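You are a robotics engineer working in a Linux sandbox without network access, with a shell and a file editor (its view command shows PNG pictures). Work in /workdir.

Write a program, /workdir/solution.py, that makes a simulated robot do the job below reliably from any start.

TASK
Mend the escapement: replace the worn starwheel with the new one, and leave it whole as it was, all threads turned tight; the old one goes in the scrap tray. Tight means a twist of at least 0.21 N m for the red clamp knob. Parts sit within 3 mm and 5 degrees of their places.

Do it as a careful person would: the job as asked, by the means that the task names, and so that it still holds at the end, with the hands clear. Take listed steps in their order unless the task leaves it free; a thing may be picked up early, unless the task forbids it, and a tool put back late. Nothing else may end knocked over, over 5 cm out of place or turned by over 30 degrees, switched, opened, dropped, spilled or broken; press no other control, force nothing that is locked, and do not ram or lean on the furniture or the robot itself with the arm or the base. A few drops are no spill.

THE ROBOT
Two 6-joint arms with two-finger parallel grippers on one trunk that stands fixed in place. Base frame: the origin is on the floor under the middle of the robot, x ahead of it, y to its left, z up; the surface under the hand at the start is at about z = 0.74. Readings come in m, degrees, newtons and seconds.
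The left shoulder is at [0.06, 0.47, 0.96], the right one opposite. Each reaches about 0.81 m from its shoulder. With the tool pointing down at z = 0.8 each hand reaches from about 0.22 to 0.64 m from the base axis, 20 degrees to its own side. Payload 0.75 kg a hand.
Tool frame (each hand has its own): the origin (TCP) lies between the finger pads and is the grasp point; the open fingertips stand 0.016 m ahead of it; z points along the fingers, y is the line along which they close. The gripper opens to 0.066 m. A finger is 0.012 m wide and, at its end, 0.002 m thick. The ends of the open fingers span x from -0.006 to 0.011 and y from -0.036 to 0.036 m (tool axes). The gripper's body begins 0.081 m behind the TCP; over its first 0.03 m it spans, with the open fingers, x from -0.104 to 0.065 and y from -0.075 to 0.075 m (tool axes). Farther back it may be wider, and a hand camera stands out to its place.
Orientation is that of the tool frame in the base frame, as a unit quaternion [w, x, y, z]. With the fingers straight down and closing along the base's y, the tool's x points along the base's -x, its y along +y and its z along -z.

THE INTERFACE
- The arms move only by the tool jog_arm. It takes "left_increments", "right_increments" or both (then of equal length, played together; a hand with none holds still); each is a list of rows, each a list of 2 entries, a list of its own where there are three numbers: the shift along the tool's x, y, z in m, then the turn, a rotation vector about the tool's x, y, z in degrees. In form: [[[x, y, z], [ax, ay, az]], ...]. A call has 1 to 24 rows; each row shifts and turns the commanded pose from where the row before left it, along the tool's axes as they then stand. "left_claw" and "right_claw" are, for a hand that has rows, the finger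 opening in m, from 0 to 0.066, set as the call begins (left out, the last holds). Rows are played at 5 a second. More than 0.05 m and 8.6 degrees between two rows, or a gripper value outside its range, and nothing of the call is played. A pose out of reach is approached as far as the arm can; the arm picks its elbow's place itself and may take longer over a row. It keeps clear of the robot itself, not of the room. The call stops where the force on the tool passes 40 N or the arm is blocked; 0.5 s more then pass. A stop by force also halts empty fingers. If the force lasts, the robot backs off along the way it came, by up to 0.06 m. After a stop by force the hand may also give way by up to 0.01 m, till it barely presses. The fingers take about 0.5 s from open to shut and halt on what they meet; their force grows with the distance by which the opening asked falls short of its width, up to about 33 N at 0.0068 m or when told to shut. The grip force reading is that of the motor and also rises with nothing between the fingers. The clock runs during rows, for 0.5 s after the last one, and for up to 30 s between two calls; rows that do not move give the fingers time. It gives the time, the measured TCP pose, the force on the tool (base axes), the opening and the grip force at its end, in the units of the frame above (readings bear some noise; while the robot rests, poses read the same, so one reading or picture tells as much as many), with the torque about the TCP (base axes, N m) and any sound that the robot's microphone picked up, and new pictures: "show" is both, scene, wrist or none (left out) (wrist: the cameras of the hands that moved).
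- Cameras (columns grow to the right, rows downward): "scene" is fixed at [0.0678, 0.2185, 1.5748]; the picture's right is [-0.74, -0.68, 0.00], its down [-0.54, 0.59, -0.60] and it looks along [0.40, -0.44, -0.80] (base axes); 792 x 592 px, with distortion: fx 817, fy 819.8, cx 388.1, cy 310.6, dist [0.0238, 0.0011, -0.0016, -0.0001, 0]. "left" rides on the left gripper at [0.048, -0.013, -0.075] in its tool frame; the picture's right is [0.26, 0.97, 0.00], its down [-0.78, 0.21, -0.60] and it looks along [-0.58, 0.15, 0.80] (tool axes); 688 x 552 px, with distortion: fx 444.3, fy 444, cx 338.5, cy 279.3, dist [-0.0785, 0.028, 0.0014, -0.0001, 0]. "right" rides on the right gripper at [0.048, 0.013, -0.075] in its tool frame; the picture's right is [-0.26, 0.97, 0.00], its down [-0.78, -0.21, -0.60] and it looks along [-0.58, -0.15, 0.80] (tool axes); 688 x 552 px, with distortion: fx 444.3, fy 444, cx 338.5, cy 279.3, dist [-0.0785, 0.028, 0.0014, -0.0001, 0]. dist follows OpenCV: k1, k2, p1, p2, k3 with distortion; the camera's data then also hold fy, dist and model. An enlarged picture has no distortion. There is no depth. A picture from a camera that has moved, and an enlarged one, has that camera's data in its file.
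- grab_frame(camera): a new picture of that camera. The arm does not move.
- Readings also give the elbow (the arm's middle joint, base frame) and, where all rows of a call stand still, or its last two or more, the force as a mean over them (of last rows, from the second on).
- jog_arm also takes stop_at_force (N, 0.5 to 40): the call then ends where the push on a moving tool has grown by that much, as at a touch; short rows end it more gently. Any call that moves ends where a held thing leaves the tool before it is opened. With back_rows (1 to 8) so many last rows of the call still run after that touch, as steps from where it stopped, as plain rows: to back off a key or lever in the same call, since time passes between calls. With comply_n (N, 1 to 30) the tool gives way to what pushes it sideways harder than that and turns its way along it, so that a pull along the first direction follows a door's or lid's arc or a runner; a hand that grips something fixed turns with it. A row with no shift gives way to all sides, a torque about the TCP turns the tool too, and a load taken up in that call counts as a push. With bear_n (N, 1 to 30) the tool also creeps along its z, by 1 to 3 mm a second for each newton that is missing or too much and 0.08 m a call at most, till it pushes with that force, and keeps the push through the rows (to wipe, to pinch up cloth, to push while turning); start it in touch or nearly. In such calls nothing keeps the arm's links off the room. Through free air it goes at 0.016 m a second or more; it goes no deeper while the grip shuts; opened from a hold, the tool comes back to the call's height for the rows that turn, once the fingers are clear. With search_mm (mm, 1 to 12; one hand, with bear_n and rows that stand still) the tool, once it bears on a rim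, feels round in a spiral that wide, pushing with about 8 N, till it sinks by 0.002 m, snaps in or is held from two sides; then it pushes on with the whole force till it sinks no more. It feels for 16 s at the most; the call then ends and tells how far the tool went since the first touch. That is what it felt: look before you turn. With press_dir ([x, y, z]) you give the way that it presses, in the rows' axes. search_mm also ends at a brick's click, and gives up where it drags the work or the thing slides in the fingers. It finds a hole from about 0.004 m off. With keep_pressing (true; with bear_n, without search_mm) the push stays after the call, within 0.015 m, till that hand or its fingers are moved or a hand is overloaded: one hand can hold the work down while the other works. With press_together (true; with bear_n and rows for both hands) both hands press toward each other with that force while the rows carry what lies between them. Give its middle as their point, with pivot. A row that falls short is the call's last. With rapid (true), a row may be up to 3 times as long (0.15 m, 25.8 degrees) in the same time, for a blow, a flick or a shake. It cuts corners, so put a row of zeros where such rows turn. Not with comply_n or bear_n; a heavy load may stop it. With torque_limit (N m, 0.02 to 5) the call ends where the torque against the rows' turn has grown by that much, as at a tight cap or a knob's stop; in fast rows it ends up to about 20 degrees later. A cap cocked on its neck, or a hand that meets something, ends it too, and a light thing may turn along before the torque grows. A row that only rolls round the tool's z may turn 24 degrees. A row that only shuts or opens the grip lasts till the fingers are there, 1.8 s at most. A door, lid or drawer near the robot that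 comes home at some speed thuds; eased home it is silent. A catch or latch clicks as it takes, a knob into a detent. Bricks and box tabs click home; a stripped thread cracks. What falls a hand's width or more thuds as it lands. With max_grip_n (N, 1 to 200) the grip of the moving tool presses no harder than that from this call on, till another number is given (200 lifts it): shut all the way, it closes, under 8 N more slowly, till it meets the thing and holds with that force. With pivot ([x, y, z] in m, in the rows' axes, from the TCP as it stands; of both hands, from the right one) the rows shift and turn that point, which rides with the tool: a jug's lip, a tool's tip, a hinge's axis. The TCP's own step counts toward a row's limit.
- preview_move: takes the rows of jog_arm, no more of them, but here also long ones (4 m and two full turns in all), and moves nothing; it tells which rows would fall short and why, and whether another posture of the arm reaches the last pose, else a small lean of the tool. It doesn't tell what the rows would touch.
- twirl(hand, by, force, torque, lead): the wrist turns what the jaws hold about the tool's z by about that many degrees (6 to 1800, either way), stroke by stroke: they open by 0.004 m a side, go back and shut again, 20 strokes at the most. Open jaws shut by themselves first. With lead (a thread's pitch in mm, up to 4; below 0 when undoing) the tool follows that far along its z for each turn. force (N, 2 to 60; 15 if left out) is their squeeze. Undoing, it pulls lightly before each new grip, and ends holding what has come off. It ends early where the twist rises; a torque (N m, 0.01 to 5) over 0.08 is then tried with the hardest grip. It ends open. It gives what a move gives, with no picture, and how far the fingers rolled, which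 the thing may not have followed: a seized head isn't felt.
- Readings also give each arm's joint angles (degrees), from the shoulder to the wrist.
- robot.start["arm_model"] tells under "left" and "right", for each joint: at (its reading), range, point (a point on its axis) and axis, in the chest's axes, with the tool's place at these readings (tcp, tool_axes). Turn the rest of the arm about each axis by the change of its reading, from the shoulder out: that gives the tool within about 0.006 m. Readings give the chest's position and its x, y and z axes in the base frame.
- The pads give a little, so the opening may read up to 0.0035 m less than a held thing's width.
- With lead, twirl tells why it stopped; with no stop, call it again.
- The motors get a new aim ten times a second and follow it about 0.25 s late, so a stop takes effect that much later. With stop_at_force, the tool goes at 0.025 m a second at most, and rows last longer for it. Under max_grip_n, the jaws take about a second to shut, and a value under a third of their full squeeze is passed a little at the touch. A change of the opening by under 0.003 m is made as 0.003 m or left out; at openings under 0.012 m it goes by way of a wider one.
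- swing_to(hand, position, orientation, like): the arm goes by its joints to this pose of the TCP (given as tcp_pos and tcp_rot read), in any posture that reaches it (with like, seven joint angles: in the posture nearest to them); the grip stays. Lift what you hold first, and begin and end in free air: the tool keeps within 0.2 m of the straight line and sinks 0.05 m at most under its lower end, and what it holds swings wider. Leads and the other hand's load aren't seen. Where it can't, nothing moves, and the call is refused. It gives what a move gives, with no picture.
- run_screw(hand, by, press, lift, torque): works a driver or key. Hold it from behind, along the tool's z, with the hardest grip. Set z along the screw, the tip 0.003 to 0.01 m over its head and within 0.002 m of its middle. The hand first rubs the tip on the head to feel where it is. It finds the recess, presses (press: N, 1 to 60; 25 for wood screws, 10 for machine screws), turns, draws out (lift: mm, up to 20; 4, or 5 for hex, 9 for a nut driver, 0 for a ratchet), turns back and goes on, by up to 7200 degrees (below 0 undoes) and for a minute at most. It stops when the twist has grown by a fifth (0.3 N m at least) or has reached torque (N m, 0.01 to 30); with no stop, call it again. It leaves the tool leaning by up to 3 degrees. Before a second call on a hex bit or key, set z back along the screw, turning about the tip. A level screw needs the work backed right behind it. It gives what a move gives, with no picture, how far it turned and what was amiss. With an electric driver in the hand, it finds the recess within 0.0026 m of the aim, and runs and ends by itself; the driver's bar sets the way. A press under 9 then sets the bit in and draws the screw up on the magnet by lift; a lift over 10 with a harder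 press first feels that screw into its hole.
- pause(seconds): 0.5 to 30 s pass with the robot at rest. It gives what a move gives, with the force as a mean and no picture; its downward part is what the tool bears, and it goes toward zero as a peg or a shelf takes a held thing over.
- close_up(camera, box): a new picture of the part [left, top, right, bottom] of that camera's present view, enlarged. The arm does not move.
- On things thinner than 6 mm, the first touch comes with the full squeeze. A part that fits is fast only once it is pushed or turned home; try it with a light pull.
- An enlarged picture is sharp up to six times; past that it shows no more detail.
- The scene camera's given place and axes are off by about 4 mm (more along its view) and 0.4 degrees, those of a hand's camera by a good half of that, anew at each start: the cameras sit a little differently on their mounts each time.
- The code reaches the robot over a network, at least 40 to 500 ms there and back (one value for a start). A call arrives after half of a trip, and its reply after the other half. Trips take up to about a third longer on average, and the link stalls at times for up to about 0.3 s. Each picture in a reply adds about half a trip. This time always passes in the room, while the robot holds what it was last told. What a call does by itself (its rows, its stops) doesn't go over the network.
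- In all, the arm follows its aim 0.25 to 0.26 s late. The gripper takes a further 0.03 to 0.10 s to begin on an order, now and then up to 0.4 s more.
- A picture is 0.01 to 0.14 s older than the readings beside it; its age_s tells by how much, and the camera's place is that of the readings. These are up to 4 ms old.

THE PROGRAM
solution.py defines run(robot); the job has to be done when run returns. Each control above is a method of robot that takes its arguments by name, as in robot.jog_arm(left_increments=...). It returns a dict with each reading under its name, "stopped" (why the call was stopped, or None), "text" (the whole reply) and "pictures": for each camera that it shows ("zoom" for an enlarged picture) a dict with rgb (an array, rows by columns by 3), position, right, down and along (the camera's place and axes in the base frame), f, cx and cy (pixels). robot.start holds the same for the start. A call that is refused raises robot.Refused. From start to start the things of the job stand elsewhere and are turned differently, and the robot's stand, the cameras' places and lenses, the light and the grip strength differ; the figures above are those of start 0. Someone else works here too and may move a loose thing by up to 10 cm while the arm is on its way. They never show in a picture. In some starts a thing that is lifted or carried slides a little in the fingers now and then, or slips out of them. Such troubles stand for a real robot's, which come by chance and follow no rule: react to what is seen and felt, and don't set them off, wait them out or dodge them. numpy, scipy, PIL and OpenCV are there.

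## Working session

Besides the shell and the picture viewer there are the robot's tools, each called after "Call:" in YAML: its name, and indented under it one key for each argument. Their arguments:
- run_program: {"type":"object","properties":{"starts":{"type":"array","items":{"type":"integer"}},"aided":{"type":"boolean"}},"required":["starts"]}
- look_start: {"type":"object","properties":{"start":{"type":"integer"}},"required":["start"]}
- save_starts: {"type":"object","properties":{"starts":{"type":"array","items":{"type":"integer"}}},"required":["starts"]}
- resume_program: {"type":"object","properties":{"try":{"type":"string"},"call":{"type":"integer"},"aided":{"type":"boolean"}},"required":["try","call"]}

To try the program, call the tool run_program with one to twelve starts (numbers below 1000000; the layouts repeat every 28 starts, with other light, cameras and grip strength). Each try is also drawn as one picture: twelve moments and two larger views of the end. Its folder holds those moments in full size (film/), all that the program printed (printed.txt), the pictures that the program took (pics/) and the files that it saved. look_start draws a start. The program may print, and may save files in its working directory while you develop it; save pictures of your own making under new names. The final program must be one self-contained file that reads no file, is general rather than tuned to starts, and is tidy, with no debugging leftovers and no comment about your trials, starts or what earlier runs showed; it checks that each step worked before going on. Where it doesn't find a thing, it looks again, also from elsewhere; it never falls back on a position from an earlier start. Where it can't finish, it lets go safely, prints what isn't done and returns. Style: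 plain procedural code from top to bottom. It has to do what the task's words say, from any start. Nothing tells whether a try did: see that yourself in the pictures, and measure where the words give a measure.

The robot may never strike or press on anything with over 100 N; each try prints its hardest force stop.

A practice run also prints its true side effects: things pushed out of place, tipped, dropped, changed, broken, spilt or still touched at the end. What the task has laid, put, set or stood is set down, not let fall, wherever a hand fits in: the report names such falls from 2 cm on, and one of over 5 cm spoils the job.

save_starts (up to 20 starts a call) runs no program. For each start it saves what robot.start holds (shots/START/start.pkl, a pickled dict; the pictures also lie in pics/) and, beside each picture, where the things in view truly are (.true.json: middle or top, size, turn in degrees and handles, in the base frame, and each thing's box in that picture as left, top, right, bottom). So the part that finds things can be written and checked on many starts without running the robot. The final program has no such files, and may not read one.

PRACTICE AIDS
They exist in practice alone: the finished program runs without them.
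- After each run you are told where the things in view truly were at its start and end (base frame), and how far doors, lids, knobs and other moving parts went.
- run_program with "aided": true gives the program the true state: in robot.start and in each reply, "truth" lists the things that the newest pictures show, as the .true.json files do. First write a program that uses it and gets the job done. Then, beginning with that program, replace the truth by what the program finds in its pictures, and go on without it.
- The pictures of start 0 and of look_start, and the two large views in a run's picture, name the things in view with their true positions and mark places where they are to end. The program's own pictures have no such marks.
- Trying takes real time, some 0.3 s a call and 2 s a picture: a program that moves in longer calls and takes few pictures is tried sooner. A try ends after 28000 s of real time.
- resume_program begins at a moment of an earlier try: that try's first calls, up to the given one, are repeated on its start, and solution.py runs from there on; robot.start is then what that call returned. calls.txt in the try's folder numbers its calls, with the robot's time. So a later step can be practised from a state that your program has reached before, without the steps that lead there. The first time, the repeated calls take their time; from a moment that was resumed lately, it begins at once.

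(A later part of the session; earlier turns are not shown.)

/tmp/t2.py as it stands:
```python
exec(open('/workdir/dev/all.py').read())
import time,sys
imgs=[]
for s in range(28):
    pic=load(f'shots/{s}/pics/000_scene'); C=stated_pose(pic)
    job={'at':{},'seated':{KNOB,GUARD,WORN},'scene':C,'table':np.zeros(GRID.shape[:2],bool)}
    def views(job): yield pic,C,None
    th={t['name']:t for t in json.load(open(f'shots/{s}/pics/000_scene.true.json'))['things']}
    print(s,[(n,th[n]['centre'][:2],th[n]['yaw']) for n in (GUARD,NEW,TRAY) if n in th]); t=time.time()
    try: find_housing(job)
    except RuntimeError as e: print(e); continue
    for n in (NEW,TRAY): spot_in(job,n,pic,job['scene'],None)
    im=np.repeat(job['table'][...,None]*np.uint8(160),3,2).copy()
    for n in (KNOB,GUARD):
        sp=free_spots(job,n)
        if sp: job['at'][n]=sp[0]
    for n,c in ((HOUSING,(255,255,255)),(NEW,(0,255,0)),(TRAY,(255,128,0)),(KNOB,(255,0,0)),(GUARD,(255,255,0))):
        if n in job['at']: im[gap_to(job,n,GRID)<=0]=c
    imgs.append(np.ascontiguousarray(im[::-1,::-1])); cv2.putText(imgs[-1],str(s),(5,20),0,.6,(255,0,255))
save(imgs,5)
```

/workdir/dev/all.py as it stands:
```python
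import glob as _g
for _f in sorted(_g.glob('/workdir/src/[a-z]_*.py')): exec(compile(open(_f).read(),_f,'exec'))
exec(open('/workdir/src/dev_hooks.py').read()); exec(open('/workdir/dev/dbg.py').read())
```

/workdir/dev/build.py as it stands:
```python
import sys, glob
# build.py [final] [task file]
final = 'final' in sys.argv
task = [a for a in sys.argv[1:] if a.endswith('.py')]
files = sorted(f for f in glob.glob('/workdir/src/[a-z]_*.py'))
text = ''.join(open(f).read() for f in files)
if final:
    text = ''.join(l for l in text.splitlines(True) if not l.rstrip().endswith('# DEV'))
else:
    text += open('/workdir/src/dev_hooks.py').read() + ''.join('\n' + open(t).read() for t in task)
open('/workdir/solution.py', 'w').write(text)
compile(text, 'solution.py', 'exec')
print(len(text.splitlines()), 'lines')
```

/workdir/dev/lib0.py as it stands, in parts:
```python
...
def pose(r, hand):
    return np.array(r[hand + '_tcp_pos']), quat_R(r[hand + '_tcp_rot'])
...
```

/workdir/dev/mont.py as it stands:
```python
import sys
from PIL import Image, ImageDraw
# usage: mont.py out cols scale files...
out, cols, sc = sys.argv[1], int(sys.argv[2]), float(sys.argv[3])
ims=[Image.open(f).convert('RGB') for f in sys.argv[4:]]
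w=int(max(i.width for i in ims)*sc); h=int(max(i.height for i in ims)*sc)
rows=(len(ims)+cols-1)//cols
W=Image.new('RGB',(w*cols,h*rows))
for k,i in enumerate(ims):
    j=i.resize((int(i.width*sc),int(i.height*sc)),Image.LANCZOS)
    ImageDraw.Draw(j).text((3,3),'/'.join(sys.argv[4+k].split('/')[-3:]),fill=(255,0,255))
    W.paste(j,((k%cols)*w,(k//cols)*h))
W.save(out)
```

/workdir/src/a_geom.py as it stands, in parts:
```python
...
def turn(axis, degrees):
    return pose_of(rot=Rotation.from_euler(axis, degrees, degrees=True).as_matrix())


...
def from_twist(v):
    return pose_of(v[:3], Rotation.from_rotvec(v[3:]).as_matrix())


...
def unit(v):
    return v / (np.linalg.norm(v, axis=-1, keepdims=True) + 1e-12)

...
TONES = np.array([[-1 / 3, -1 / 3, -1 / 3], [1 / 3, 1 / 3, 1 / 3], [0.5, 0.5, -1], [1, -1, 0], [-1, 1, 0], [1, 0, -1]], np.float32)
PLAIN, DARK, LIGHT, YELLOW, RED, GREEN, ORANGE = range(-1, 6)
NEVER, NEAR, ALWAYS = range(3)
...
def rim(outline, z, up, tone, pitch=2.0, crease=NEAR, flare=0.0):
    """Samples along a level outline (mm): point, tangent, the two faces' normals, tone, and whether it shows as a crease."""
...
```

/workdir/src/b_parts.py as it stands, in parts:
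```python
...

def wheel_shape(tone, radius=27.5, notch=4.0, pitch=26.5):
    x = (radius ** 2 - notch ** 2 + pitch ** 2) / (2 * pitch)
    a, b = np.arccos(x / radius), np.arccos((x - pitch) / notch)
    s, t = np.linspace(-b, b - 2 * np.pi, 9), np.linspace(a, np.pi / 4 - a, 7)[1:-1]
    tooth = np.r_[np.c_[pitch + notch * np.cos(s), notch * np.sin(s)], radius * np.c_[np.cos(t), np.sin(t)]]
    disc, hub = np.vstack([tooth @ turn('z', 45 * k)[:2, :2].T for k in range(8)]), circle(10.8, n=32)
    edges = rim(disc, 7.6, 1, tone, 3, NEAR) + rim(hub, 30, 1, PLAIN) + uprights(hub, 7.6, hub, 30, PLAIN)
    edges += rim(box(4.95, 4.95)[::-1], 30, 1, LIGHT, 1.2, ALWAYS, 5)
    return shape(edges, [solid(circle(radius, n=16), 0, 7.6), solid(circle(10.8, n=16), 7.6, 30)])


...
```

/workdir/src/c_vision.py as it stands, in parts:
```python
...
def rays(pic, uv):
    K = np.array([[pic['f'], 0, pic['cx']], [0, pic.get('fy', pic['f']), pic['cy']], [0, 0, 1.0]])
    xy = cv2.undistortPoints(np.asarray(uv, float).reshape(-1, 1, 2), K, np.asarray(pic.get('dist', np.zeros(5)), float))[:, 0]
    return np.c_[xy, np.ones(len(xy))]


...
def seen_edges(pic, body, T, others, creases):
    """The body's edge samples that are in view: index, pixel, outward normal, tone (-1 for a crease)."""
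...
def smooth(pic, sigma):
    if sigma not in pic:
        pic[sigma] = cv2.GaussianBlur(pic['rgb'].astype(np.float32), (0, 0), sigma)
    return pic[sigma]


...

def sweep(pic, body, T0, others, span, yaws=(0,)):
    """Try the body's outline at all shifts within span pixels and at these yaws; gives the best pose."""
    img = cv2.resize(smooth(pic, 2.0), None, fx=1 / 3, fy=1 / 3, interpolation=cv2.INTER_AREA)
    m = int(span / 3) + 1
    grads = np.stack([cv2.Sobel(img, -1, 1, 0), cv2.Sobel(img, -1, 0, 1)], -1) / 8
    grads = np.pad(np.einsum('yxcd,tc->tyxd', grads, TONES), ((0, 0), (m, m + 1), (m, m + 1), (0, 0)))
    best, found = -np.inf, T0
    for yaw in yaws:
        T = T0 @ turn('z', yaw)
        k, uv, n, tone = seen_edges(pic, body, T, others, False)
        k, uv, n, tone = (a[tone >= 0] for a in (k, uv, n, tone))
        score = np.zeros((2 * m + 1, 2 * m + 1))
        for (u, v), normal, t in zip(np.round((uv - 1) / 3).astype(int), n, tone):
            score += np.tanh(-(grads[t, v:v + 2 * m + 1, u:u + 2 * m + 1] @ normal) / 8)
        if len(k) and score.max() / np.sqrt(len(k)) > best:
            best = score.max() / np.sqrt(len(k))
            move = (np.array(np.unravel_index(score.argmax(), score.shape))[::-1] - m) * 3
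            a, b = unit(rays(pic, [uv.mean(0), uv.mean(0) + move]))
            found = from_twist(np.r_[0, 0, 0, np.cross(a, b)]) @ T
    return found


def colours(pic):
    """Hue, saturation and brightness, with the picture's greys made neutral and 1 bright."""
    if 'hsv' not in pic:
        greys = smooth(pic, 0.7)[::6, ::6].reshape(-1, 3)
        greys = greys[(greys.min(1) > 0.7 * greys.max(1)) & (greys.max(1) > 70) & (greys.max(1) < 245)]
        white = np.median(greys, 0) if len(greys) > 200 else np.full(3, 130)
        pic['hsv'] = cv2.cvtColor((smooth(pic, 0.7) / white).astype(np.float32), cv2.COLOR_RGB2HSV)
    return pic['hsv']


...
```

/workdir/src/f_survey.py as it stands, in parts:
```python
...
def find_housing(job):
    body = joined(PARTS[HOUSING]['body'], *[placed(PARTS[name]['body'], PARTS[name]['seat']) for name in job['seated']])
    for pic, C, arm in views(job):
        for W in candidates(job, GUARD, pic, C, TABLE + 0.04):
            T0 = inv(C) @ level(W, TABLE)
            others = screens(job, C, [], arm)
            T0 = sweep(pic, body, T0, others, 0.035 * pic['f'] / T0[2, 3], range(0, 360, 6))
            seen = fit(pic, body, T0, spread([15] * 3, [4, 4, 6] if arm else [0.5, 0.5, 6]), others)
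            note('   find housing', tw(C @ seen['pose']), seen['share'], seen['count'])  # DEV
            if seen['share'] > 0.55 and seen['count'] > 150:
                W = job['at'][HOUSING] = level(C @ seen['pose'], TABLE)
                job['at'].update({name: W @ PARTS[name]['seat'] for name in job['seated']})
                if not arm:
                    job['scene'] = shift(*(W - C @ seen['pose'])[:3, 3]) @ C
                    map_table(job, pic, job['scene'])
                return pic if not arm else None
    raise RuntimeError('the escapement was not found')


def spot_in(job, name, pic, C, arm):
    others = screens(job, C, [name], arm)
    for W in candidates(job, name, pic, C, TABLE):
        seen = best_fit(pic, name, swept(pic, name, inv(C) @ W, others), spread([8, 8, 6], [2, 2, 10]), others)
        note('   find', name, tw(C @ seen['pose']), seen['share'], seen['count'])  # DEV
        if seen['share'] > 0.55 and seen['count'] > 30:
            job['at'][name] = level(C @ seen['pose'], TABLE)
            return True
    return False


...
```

View /tmp/a.png

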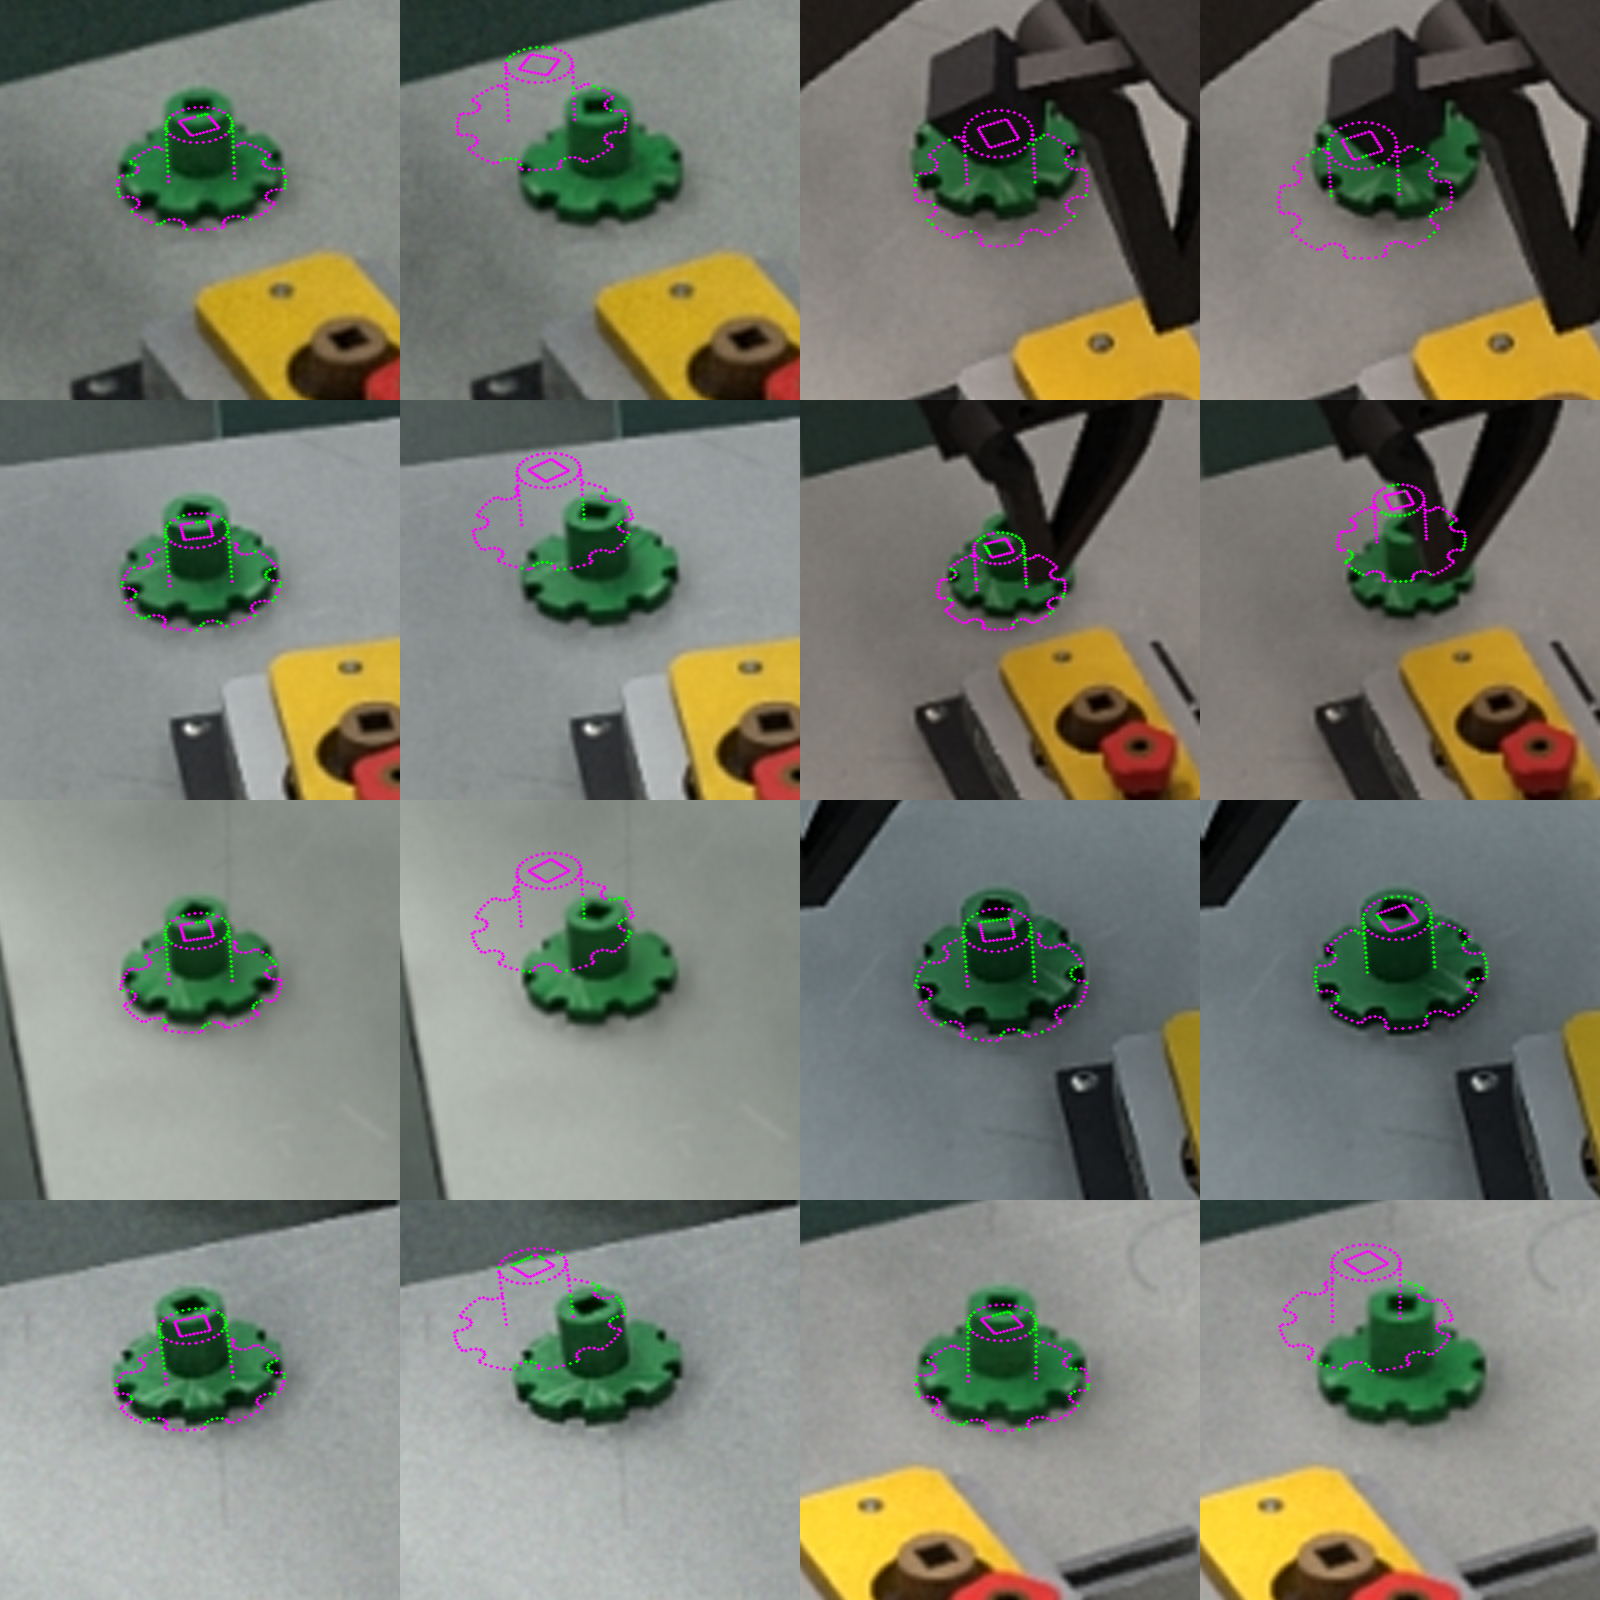

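```bash
cd /workdir; python - <<'EOF'
s=open('src/c_vision.py').read()
a=s.index('def sweep('); b=s.index('def colours(')
s=s[:a]+'''def sweep(pic, body, T0, others, span, yaws=(0,)):
    """Try the body's outline at all shifts within span pixels and at these yaws; gives the best pose."""
    cell = int(np.clip(span / 12, 1, 3))
    m = int(span / cell) + 1
    img = cv2.resize(smooth(pic, 0.7 * cell), None, fx=1 / cell, fy=1 / cell, interpolation=cv2.INTER_AREA)
    grads = np.stack([cv2.Sobel(img, -1, 1, 0) @ TONES.T, cv2.Sobel(img, -1, 0, 1) @ TONES.T], -1) / 8
    grads = np.pad(grads.transpose(2, 0, 1, 3), ((0, 0), (m, m + 1), (m, m + 1), (0, 0)))
    best, found = -np.inf, T0
    for yaw in yaws:
        T = T0 @ turn('z', yaw)
        k, uv, n, tone = seen_edges(pic, body, T, others, False)
        k, uv, n, tone = (a[tone >= 0] for a in (k, uv, n, tone))
        score = np.zeros((2 * m + 1, 2 * m + 1))
        for (u, v), normal, t in zip((uv / cell).astype(int), n, tone):
            score += np.tanh(-(grads[t, v:v + 2 * m + 1, u:u + 2 * m + 1] @ normal) / 8)
        if len(k) and score.max() / np.sqrt(len(k)) > best:
            best = score.max() / np.sqrt(len(k))
            move = (np.array(np.unravel_index(score.argmax(), score.shape))[::-1] - m) * cell
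            a, b = unit(rays(pic, [uv.mean(0), uv.mean(0) + move]))
            found = from_twist(np.r_[0, 0, 0, np.cross(a, b)]) @ T
    return found


'''+s[b:]
open('src/c_vision.py','w').write(s)
s=open('src/b_parts.py').read()
s=s.replace("rim(disc, 7.6, 1, tone, 3, NEAR)","rim(disc, 7.6, 1, tone, 3, ALWAYS if tone == GREEN else NEAR)").replace("notch=4.0","notch=3.85")
open('src/b_parts.py','w').write(s)
EOF
python /tmp/t2.py | grep -v "^[0-9]" | grep "new star" | awk '{print $(NF-1)}' | tr '\n' ' '; python dev/build.py
```

```text
0.764 0.5 0.62 0.85 0.515 0.305 0.869 0.863 0.907 0.528 0.213 0.783 0.662 0.454 0.886 0.889 0.938 0.856 0.667 0.554 0.693 0.812 0.867 0.547 0.205 0.877 0.523 0.2 0.785 0.931 997 lines
```

```bash
cd /workdir; sed -i "s/if seen\['share'\] > 0.55 and seen\['count'\] > 30:/if seen['share'] > 0.45 and seen['count'] > 30:/; s/if seen\['share'\] > 0.55 and seen\['count'\] > 150/if seen['share'] > 0.45 and seen['count'] > 150/" src/f_survey.py; python dev/build.py
```

```text
997 lines
```

Call:
run_program:
  starts: [0]
  aided: true

```text
start 0: the program ran to its end; ended at 283 s after 170 calls; force stops 0; side effects: none; picture: runs/006_start0/film.png
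truly, at the start (base frame, m): new starwheel middle [0.46, 0.106, 0.755], turned -98.0 degrees; yellow guard middle [0.44, -0.03, 0.779], turned -90.0 degrees; red clamp knob middle [0.44, -0.074, 0.797], turned -90.0 degrees; worn starwheel middle [0.44, -0.03, 0.781], turned -90.0 degrees; scrap top [0.462, -0.225, 0.744], turned -118.0 degrees; scrap tray middle [0.462, -0.225, 0.754], turned -118.0 degrees; blue gripper unit middle [0.529, -0.515, 0.765], turned 98.0 degrees; black star knob middle [0.62, -0.515, 0.75], turned -90.0 degrees; leaflet middle [0.744, -0.121, 0.873], turned -76.0 degrees; blue gripper unit middle [0.531, -0.615, 0.765], turned -82.0 degrees; red clamp bar middle [0.62, -0.61, 0.746], turned -95.0 degrees
truly, at the end (base frame, m): new starwheel middle [0.46, 0.106, 0.755], turned -98.0 degrees; yellow guard middle [0.322, -0.131, 0.746], turned -90.0 degrees; red clamp knob middle [0.331, -0.03, 0.752], turned -18.0 degrees; worn starwheel middle [0.468, -0.228, 0.759], turned -107.0 degrees; scrap top [0.462, -0.225, 0.744], turned -118.0 degrees; scrap tray middle [0.462, -0.225, 0.754], turned -118.0 degrees; leaflet middle [0.744, -0.121, 0.873], turned -76.0 degrees
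6.58 -235.46  744.      0.      0.    -14.4 ]
   mount right  [-2.91  1.18  2.61  0.12 -0.07 -0.16] 0.961 124
   see 218.8 housing [-0.47  1.35 -1.54  0.19 -0.2   0.43] 0.65 202 
   see 218.8 worn starwheel [-1.99 -1.7   7.72 -0.07  0.09 -2.48] 0.56 104 
      miss [0.33 0.06 1.86] [ 0.15 -0.24 -0.23]
   see 221.2 housing [ 0.08 -0.87 -0.02 -0.01  0.04 -0.11] 0.79 126 
   see 221.2 worn starwheel [-0.37  0.06 -0.76 -0.02  0.1  -0.04] 0.53 95 BAD
      miss [ 0.56 -0.19  0.54] [ 0.11 -0.07 -0.06]
   see 223.7 housing [ 0.03 -0.1   0.18  0.02 -0.04 -0.01] 0.78 119 
   see 223.7 worn starwheel [-0.36  0.13 -1.51 -0.02  0.07 -0.13] 0.51 89 BAD
      miss [-0.02 -0.32 -0.01] [ 0.14 -0.15  0.08]
   see 226.1 housing [ 0.28 -0.24  0.03 -0.02  0.01 -0.05] 0.82 103 
   see 226.1 worn starwheel [-0.32  0.19 -2.72  0.05 -0.07  0.72] 0.48 67 BAD
   grasp miss [ 0.26 -0.53  0.53] [ 0.11 -0.14  0.03]
   gripped t 228.1 tool [442.06 -35.75 798.62] J [49.4, 53.9, 0.0, 53.8, -0.8, 67.3, -0.4] F [0.2, 0.8, 6.3] [0.04, 0.21, -0.01] gap 0.0209 32.6
True
   lifted t 229.5 tool [442.12 -35.74 812.12] J [49.4, 52.9, 0.0, 53.1, -0.7, 69.1, -0.5] F [1.2, 1.5, -3.2] [0.08, -0.09, -0.05] gap 0.0209 33.2
   lifted t 231.2 tool [442.17 -35.84 833.  ] J [49.4, 51.3, 0.0, 52.1, -0.7, 71.6, -0.5] F [1.2, 0.7, -3.0] [0.07, -0.06, 0.0] gap 0.0209 33.4
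   see 232.3 held worn starwheel [ 1.76  2.04 -7.22 -0.72  0.36  4.9 ] 0.51 62 
True
   see 238.1 housing [0. 0. 0. 0. 0. 0.] 0.0 0 BAD
   see 238.1 held worn starwheel [ 0.1   0.16 -0.18  0.19  0.06  0.14] 0.43 61 BAD
      miss [0.41 0.31 0.21] [ 0.03 -0.17  0.21]
      lower 0.004 [-0.44 -0.15 -0.91] [-3.3, -3.3, 10.7]
   set down worn starwheel 0.905
   see 246.1 worn starwheel [ 0.52  1.18  0.74  0.06 -0.06 -2.12] 0.5 42 BAD
   see 246.1 worn starwheel [ 0.2   0.15  0.4  -0.01 -0.05  1.7 ] 0.11 12 BAD
False
===== worn down call 145 {'housing': [442.4, -36.1, 740.0, 0.2], 'new starwheel': [460.6, 102.1, 740.0, 82.1], 'scrap tray': [466.6, -235.5, 740.0, 60.6], 'red clamp knob': [332.2, -36.2, 740.0, 72.6], 'yellow guard': [322.6, -138.3, 740.0, 0.6], 'worn starwheel': [466.4, -234.9, 744.0, -14.1]}
   see 252.1 housing [-0.75  0.97  0.48 -0.26  0.03  0.14] 0.74 209 
   see 259.0 housing [ 1.97 -2.74  0.75 -0.38 -0.69 -0.63] 0.47 117 
   see 266.5 housing [-0.61  0.75  0.02  0.22 -0.15  0.43] 0.7 189 
   see 275.3 housing [ 1.93 -2.16 -2.29 -0.06 -0.13 -1.02] 0.17 90 BAD
   see 282.4 housing [-1.16  1.1   0.62  0.08  0.18 -0.27] 0.65 140
```

```bash
cd /workdir; head -150 runs/006_start0/printed.txt | cut -c1-200
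```

```text
   find housing [442.39 -36.09 729.86  -0.38  -0.61   0.18] 0.811 762
   find new starwheel [460.65 102.13 741.81   0.46   0.26  82.07] 0.938 176
   find scrap tray [ 466.58 -235.46  735.37    0.83    2.34   60.57] 0.833 144
===== found call 4 {'housing': [442.4, -36.1, 740.0, 0.2], 'worn starwheel': [442.4, -36.1, 766.0, 0.2], 'red clamp knob': [442.5, -80.1, 785.0, 0.2], 'yellow guard': [442.4, -36.1, 774.0, 0.2], 'new 
right 45.548 0 [330.   -40.   740.     0.     0.     0.18]
   mount right  [-2.92  1.17  2.65  0.11 -0.06 -0.15] 0.821 119
   see 16.8 housing [-2.95  0.03 -0.7  -0.22 -0.82  1.36] 0.66 179 
   see 16.8 red clamp knob [-0.32  3.33  2.3  -0.29  0.07  0.01] 0.34 37 BAD
      miss [-1.21  2.04  2.49] [ 0.42 -0.09 -0.06]
      miss [0.38 0.74 4.49] [ 0.2  -0.16 -0.04]
      miss [0.18 0.34 1.09] [ 0.22 -0.07  0.39]
   see 21.8 housing [ 0.3   5.27 -0.34  0.41  0.14 -0.  ] 0.88 222 
   see 21.8 red clamp knob [-0.18 -0.39  1.05  0.    0.02 -0.14] 0.79 89 
      miss [-0.85  0.16 -2.1 ] [-0.09  0.3   0.21]
   see 24.5 housing [ 0.12 -0.02 -0.01 -0.    0.05 -0.04] 0.87 209 
   see 24.5 red clamp knob [-0.06 -0.03 -0.02  0.01  0.01  0.46] 0.77 88 
      miss [0.7  0.1  0.26] [-0.15  0.01  0.07]
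   see 27.1 housing [ 0.22 -0.19  0.6   0.03  0.03 -0.04] 0.79 165 
   see 27.1 red clamp knob [ 0.06  0.04 -0.45  0.01  0.02 71.42] 0.68 80 
   grasp miss [0.99 0.12 0.88] [-0.08  0.    0.04]
   gripped t 29.1 tool [441.33 -81.5  807.11] J [46.2, 48.7, 0.0, 62.2, -0.3, 68.7, -0.6] F [1.5, 1.9, 5.7] [-0.03, 0.17, -0.01] gap 0.0266 33.3
True
===== knob held call 16 {'housing': [442.4, -36.1, 740.0, 0.2], 'worn starwheel': [442.4, -36.1, 766.0, 0.2], 'red clamp knob': [442.3, -80.5, 785.6, 71.9], 'yellow guard': [442.4, -36.1, 774.0, 0.2],
stroke t 31.6 tool [444.76 -79.21 807.27] J [46.0, 48.8, 0.0, 62.0, -0.1, 67.7, -159.7] F [5.7, 6.4, 1.6] [0.26, 0.22, -0.03] gap 0.0266 33.2
   see 32.6 housing [ 0.43 -0.05  0.13 -0.03 -0.01 -0.02] 0.96 81 
  pulled t 34.1 tool [444.16 -79.1  807.22] J [46.1, 48.8, 0.0, 62.1, -0.2, 67.7, -159.9] F [5.5, 6.5, -14.9] [0.23, -0.16, -0.04] gap 0.0266 33.1
   rise [-0.2  0.2  0.1]
   see 42.4 housing [-0.47 -0.27  0.18 -0.03  0.13 -0.03] 0.72 50 
   see 42.4 red clamp knob [ 1.65 -0.13  0.17  0.05  0.12 15.07] 0.73 93 
      miss [-0.61  1.79  1.32] [-0.24  0.2   0.13]
      miss [-0.39  0.43  0.44] [ 0.12 -0.17 -0.09]
  gripped t 46.4 tool [443.17 -79.07 808.81] J [46.2, 49.3, 0.0, 60.7, -0.1, 69.8, 159.4] F [-3.1, -3.3, 2.3] [0.11, -0.02, -0.02] gap 0.0275 33.4
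stroke t 50.1 tool [443.37 -79.46 809.6 ] J [46.2, 49.3, 0.0, 60.5, -0.4, 69.9, -159.6] F [-1.8, -1.7, 3.6] [0.13, 0.02, -0.01] gap 0.0275 33.1
   see 51.1 housing [ 0.43  0.31 -0.17 -0.03 -0.   -0.04] 0.94 81 
  pulled t 52.8 tool [442.49 -79.8  810.05] J [46.3, 49.3, 0.0, 60.5, -0.4, 70.1, -159.6] F [8.9, 9.4, -20.1] [-0.02, 0.08, -0.02] gap 0.0275 32.4
   rise [-0.5   0.01  0.3 ]
   see 60.6 housing [-0.16 -0.11  0.3  -0.    0.09 -0.02] 0.69 52 
   see 60.6 red clamp knob [-0.16  0.08  0.71  0.06  0.06 31.89] 0.74 86 
      miss [0.25 0.89 0.31] [ 0.28 -0.11 -0.04]
  gripped t 63.6 tool [442.34 -79.99 809.66] J [46.2, 49.1, 0.0, 60.8, -0.1, 69.9, 159.4] F [3.1, 2.7, -0.5] [-0.16, -0.13, 0.02] gap 0.0271 33.2
stroke t 67.3 tool [442.65 -79.89 810.36] J [46.1, 49.0, 0.0, 61.0, -0.1, 69.8, -159.4] F [2.6, 2.5, 0.0] [-0.06, 0.07, 0.0] gap 0.0271 33.0
   see 68.3 housing [ 0.43  0.32 -0.36 -0.01 -0.03 -0.02] 0.96 83 
  pulled t 69.8 tool [441.97 -80.22 810.91] J [46.2, 48.9, 0.0, 61.0, -0.1, 69.8, -159.6] F [6.0, 6.8, -12.9] [0.21, -0.14, 0.02] gap 0.0271 32.8
   rise [-0.3  0.   0.2]
   see 78.1 housing [-0.4  -0.29  0.4  -0.04  0.1  -0.02] 0.74 56 
   see 78.1 red clamp knob [-0.1   0.15  0.83  0.09  0.03 29.39] 0.75 87 
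      miss [ 1.14  0.41 -0.09] [-0.06 -0.14  0.  ]
      miss [-0.87  0.5  -0.47] [0.2  0.13 0.07]
      miss [-0.25  0.32  0.92] [0.09 0.1  0.09]
  gripped t 83.2 tool [442.77 -79.38 810.07] J [46.2, 49.1, 0.0, 60.7, -0.2, 69.8, 159.8] F [5.7, 6.2, 0.3] [-0.15, -0.08, 0.02] gap 0.0268 32.8
stroke t 87.0 tool [443.06 -79.89 810.68] J [46.1, 48.8, 0.0, 61.2, 0.0, 69.3, -159.4] F [6.0, 6.1, -0.4] [-0.03, 0.23, -0.04] gap 0.0266 32.9
   see 88.1 housing [ 0.07  0.09 -0.54 -0.05 -0.01  0.05] 0.95 83 
  pulled t 89.6 tool [442.56 -80.14 811.48] J [46.1, 48.7, 0.0, 61.3, -0.1, 69.4, -159.4] F [4.4, 4.3, -17.0] [0.15, -0.11, 0.01] gap 0.0266 33.1
   rise [-0.4  -0.09  0.3 ]
   see 97.3 housing [-0.18 -0.01  0.39  0.    0.08 -0.01] 0.72 57 
   see 97.3 red clamp knob [ 0.05 -0.02  0.97  0.1  -0.02 32.08] 0.75 88 
      miss [ 0.18 -0.34 -0.3 ] [ 0.02 -0.08  0.02]
  gripped t 100.4 tool [443.1  -78.98 812.16] J [46.2, 49.3, 0.0, 60.0, -0.2, 70.6, 160.1] F [-2.1, -2.5, 2.4] [0.07, -0.01, 0.01] gap 0.0275 32.7
stroke t 104.1 tool [443.41 -79.47 812.85] J [46.2, 49.2, 0.0, 60.0, -0.4, 70.8, -159.1] F [-0.4, -0.1, 5.1] [-0.31, 0.1, -0.03] gap 0.0275 33.4
   see 105.1 housing [ 0.19  0.27 -0.35 -0.02 -0.02  0.02] 0.96 83 
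  pulled t 106.8 tool [442.84 -79.75 813.49] J [46.3, 49.2, 0.0, 60.0, -0.5, 70.8, -159.2] F [6.7, 6.7, -20.3] [0.27, -0.17, -0.01] gap 0.0275 32.7
   rise [-0.4   0.01  0.3 ]
   see 114.6 housing [-0.18 -0.23  0.24 -0.02  0.07 -0.01] 0.73 56 
   see 114.6 red clamp knob [ 0.07  0.07  0.76  0.08 -0.06 31.04] 0.74 87 
      miss [-0.03 -0.62 -0.12] [-0.03  0.13  0.14]
  gripped t 117.7 tool [443.24 -78.48 812.64] J [46.2, 49.1, 0.0, 60.3, 0.0, 70.1, 159.3] F [-0.5, -0.1, 8.8] [-0.26, 0.02, 0.0] gap 0.0268 33.1
stroke t 121.3 tool [444.05 -79.36 813.43] J [46.0, 49.2, 0.0, 59.9, 0.0, 70.6, -159.4] F [-3.4, -2.2, 2.8] [-0.34, 0.05, -0.04] gap 0.0266 33.0
   see 122.3 housing [ 0.18  0.18 -0.16 -0.   -0.03  0.05] 0.95 83 
  pulled t 123.8 tool [443.38 -79.44 813.88] J [46.1, 49.2, 0.0, 59.9, 0.0, 70.8, -159.6] F [5.6, 6.2, -20.6] [0.26, -0.12, 0.01] gap 0.0266 32.8
   rise [-0.5   0.01  0.3 ]
   see 132.0 housing [ 0.26 -0.45 -0.06 -0.02  0.07 -0.06] 0.78 60 
   see 132.0 red clamp knob [-0.03 -0.09  1.02 -0.   -0.06 29.42] 0.67 82 
      miss [ 0.32 -0.28  0.4 ] [-0.18 -0.13 -0.02]
  gripped t 135.3 tool [442.47 -79.02 813.74] J [46.1, 49.0, 0.0, 60.3, 0.0, 70.4, 159.9] F [6.2, 5.7, -0.4] [-0.05, 0.13, 0.02] gap 0.0271 33.3
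stroke t 139.0 tool [442.76 -79.72 814.45] J [46.2, 48.6, 0.0, 60.8, -0.3, 70.0, -159.2] F [4.8, 3.6, 0.1] [-0.03, 0.17, -0.08] gap 0.0268 33.2
   see 140.0 housing [-0.38  0.22 -0.19 -0.02  0.    0.04] 0.96 86 
  pulled t 141.7 tool [442.71 -79.96 814.83] J [46.2, 48.6, 0.0, 60.9, -0.3, 70.0, -159.1] F [6.3, 6.0, -15.8] [0.23, -0.12, -0.03] gap 0.0268 33.4
   rise [-0.3  0.   0.2]
   see 149.3 housing [-0.06  0.03  0.39 -0.02  0.02  0.02] 0.77 64 
   see 149.3 red clamp knob [ 0.25  0.17  0.86 -0.02 -0.07 32.18] 0.71 83 
      miss [ 0.57 -0.5   0.47] [-0.21  0.02 -0.  ]
  gripped t 152.3 tool [442.74 -79.41 813.91] J [46.2, 49.0, 0.0, 60.2, 0.0, 70.6, 159.6] F [-4.0, -5.1, 0.6] [0.12, -0.08, -0.01] gap 0.0275 33.0
stroke t 156.0 tool [443.25 -79.8  814.4 ] J [46.0, 49.2, 0.0, 59.7, 0.1, 71.1, -159.6] F [-4.2, -3.5, 0.2] [0.06, -0.06, 0.05] gap 0.0275 32.8
   see 157.0 housing [ 0.13 -0.1  -0.23 -0.01 -0.01 -0.  ] 0.96 84 
  pulled t 158.5 tool [443.44 -79.41 823.21] J [46.0, 48.4, 0.0, 59.5, 0.1, 72.0, -159.8] F [1.4, 1.4, -3.4] [0.09, -0.09, -0.01] gap 0.0275 32.8
   rise [0.3  0.2  8.59]
   lifted t 159.7 tool [443.53 -79.02 830.29] J [46.1, 48.0, 0.0, 58.9, 0.1, 73.1, -159.8] F [1.0, 1.0, -3.6] [0.1, -0.05, -0.02] gap 0.0275 33.3
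   lifted t 161.0 tool [443.45 -79.09 840.37] J [46.1, 47.2, 0.0, 58.4, 0.1, 74.4, -159.8] F [1.0, 0.7, -2.6] [0.1, -0.08, -0.02] gap 0.0275 33.1
   see 162.0 held red clamp knob [-0.81  0.27 -1.77 -0.44 -0.43  0.6 ] 0.63 68 
True
===== knob off call 88 {'housing': [442.4, -36.1, 740.0, 0.2], 'worn starwheel': [442.4, -36.1, 766.0, 0.2], 'yellow guard': [442.4, -36.1, 774.0, 0.2], 'new starwheel': [460.6, 102.1, 740.0, 82.1], '
   see 170.1 housing [ 0.62  0.02  2.16 -0.04 -0.18  0.27] 0.66 68 
   see 170.1 held red clamp knob [ 0.01 -0.02  0.15 -0.23 -0.11  0.02] 0.68 73 
      miss [-0.86  0.31  2.49] [-0.03  0.06  0.14]
      lower 0.004 [-1.82 -2.14  1.39] [-2.6, -4.0, 4.0]
      lower 0.008 [-2.13 -2.44  1.39] [-1.4, -2.4, 11.8]
   set down red clamp knob -1.391
   see 178.8 red clamp knob [ 0.88  0.22 -0.69 -0.12 -0.06  0.69] 0.84 92 
True
===== knob down call 98 {'housing': [442.4, -36.1, 740.0, 0.2], 'worn starwheel': [442.4, -36.1, 766.0, 0.2], 'yellow guard': [442.4, -36.1, 774.0, 0.2], 'new starwheel': [460.6, 102.1, 740.0, 82.1], 
right 90.177 0 [ 320.   -140.    740.      0.      0.      0.18]
   mount right  [-2.83  1.17  2.45  0.11 -0.05 -0.15] 1.0 146
   see 184.8 housing [-0.32  0.46 -1.46 -0.03  0.04 -0.06] 0.89 213 
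   see 184.8 yellow guard [ 0.01 -0.34  0.18 -0.3   0.   -0.04] 0.95 166 
      miss [ 4.15 -1.83  0.51] [-0.13 -0.01 -0.2 ]
      miss [-0.71  1.33  0.33] [ 0.02 -0.16 -0.33]
   see 188.4 housing [ 0.28 -0.36 -0.14  0.06 -0.21  0.02] 0.76 167 
   see 188.4 yellow guard [-0.02  0.05  0.05 -0.31  0.01 -0.08] 0.93 164 
      miss [-0.69 -0.75 -0.75] [0.21 0.19 0.23]
   see 190.8 housing [ 0.06 -0.03  0.22 -0.02 -0.23 -0.02] 0.75 145 
   see 190.8 yellow guard [-0.    0.02  0.19 -0.28  0.05 -0.03] 0.92 157 
      miss [0.75 0.29 0.3 ] [-0.1  -0.07  0.05]
   see 193.2 housing [-0.17 -0.19  0.   -0.51  0.44 -0.18] 0.58 66 
   see 193.2 yellow guard [ 0.15 -0.4  -0.16  0.18  0.06  0.18] 0.88 152 
   grasp miss [0.84 0.36 0.7 ] [-0.61  0.38  0.09]
   gripped t 195.3 tool [442.2  -43.04 790.56] J [48.9, 57.8, 0.0, 47.6, -0.5, 74.3, -42.6] F [-4.2, -4.2, 2.3] [0.21, -0.14, -0.02] gap 0.0495 33.0
True
   lifted t 196.7 tool [442.21 -42.67 801.73] J [48.9, 57.3, 0.0, 46.4, -0.5, 76.3, -42.8] F [1.2, 1.8, -4.6] [0.08, -0.11, 0.02] gap 0.0495 32.9
   lifted t 198.4 tool [442.16 -42.05 823.63] J [48.9, 55.8, 0.0, 45.0, -0.5, 79.2, -42.5] F [2.1, 1.4, -4.5] [0.08, -0.07, 0.03] gap 0.0495 33.4
   see 199.4 held yellow guard [-0.04 -0.62 -0.07  0.12  0.41 -0.39] 0.92 158 
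True
   see 205.0 housing [ 0.85  1.8   2.71  0.25 -0.12 -0.15] 0.76 39 
   see 205.0 held yellow guard [-0.    0.   -0.04 -0.03 -0.01 -0.02] 0.94 160 
      miss [-0.05  1.    0.6 ] [ 0.22 -0.16 -0.08]
      lower 0.004 [-1.64 -1.16 -1.51] [-4.3, -5.6, 13.4]
   set down yellow guard 1.507
   see 213.1 yellow guard [ 0.16  0.09  1.29 -0.38  0.16  0.04] 0.99 167 
True
===== guard down call 122 {'housing': [442.4, -36.1, 740.0, 0.2], 'worn starwheel': [442.4, -36.1, 766.0, 0.2], 'new starwheel': [460.6, 102.1, 740.0, 82.1], 'scrap tray': [466.6, -235.5, 740.0, 60.6]
right 48.611 5 [ 466.58 -235.46  744.      0.      0.    -14.4 ]
   mount right  [-2.91  1.18  2.61  0.12 -0.07 -0.16] 0.961 124
   see 218.8 housing [-0.47  1.35 -1.54  0.19 -0.2   0.43] 0.65 202 
   see 218.8 worn starwheel [-1.99 -1.7   7.72 -0.07  0.09 -2.48] 0.56 104 
      miss [0.33 0.06 1.86] [ 0.15 -0.24 -0.23]
   see 221.2 housing [ 0.08 -0.87 -0.02 -0.01  0.04 -0.11] 0.79 126 
   see 221.2 worn starwheel [-0.37  0.06 -0.76 -0.02  0.1  -0.04] 0.53 95 BAD
      miss [ 0.56 -0.19  0.54] [ 0.11 -0.07 -0.06]
   see 223.7 housing [ 0.03 -0.1   0.18  0.02 -0.04 -0.01] 0.78 119 
   see 223.7 worn starwheel [-0.36  0.13 -1.51 -0.02  0.07 -0.13] 0.51 89 BAD
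      miss [-0.02 -0.32 -0.01] [ 0.14 -0.15  0.08]
   see 226.1 housing [ 0.28 -0.24  0.03 -0.02  0.01 -0.05] 0.82 103 
   see 226.1 worn starwheel [-0.32  0.19 -2.72  0.05 -0.07  0.72] 0.48 67 BAD
   grasp miss [ 0.26 -0.53  0.53] [ 0.11 -0.14  0.03]
   gripped t 228.1 tool [442.06 -35.75 798.62] J [49.4, 53.9, 0.0, 53.8, -0.8, 67.3, -0.4] F [0.2, 0.8, 6.3] [0.04, 0.21, -0.01] gap 0.0209 32.6
True
   lifted t 229.5 tool [442.12 -35.74 812.12] J [49.4, 52.9, 0.0, 53.1, -0.7, 69.1, -0.5] F [1.2, 1.5, -3.2] [0.08, -0.09, -0.05] gap 0.0209 33.2
   lifted t 231.2 tool [442.17 -35.84 833.  ] J [49.4, 51.3, 0.0, 52.1, -0.7, 71.6, -0.5] F [1.2, 0.7, -3.0] [0.07, -0.06, 0.0] gap 0.0209 33.4
   see 232.3 held worn starwheel [ 1.76  2.04 -7.22 -0.72  0.36  4.9 ] 0.51 62 
True
   see 238.1 housing [0. 0. 0. 0. 0. 0.] 0.0 0 BAD
```

View /workdir/runs/006_start0/film.png

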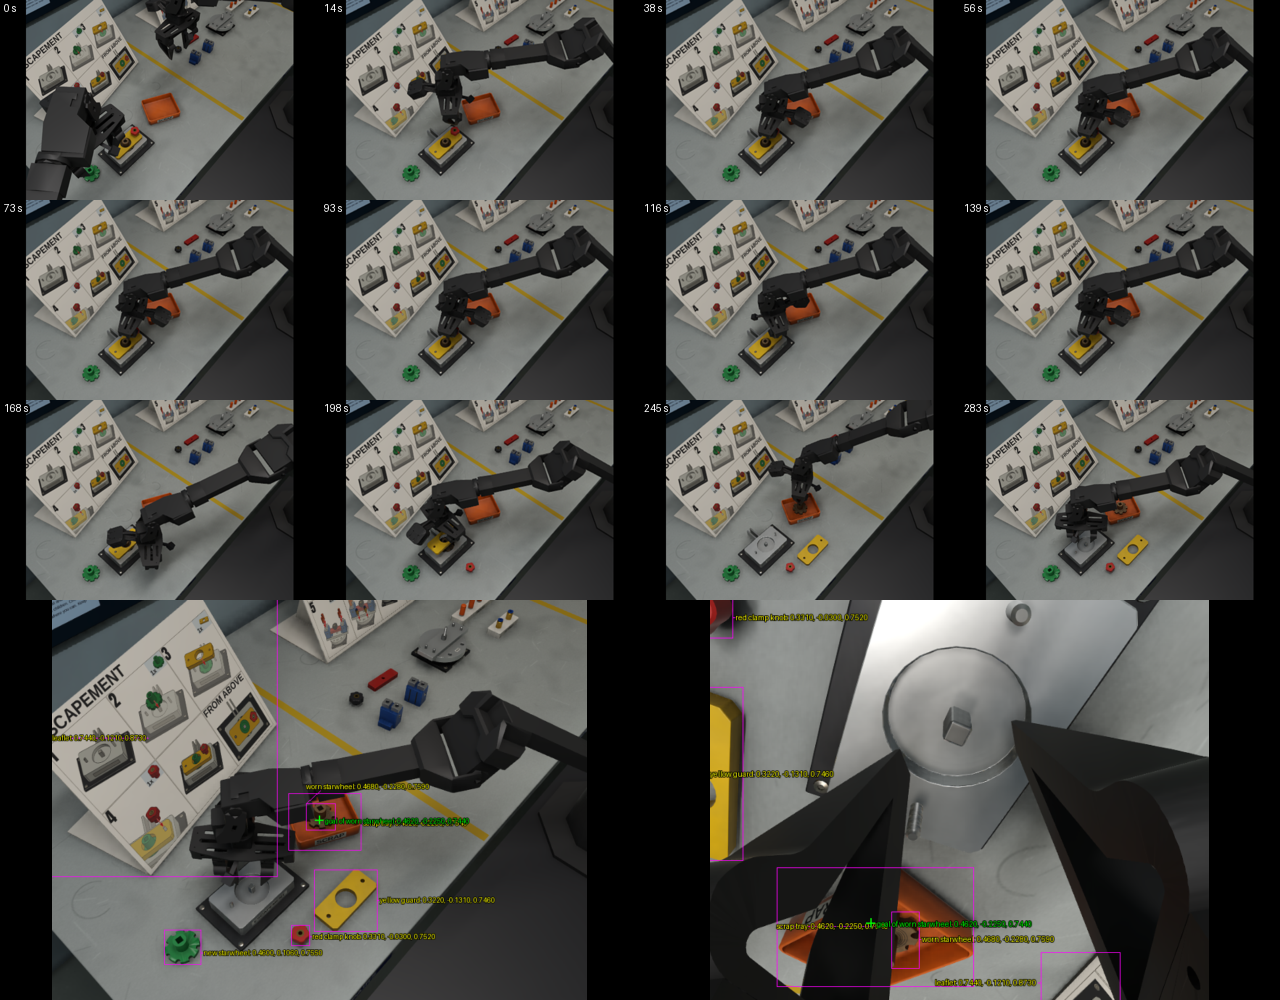

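```bash
cd /workdir; ls runs/006_start0/pics | grep png | tr '\n' ' '; python dev/mont.py /tmp/a.png 3 0.92 $(ls runs/006_start0/pics/*zoom.png) $(ls runs/006_start0/pics/*right.png | tail -11 | head -1)
```

```text
000_left.png 000_right.png 000_scene.png 005_scene.png 009_right.png 014_right.png 016_right.png 019_right.png 023_right.png 029_right.png 036_right.png 042_right.png 048_right.png 054_right.png 062_right.png 068_right.png 074_right.png 080_right.png 085_right.png 092_right.png 097_right.png 103_right.png 107_right.png 112_right.png 116_right.png 124_right.png 127_right.png 131_right.png 133_right.png 135_right.png 140_right.png 144_right.png 151_right.png 154_right.png 157_right.png 159_right.png 161_right.png 165_right.png 170_right.png 177_right.png 181_right.png 182_zoom.png 187_right.png 188_zoom.png 192_right.png 193_zoom.png 198_right.png 199_zoom.png 203_right.png 204_zoom.png 
```

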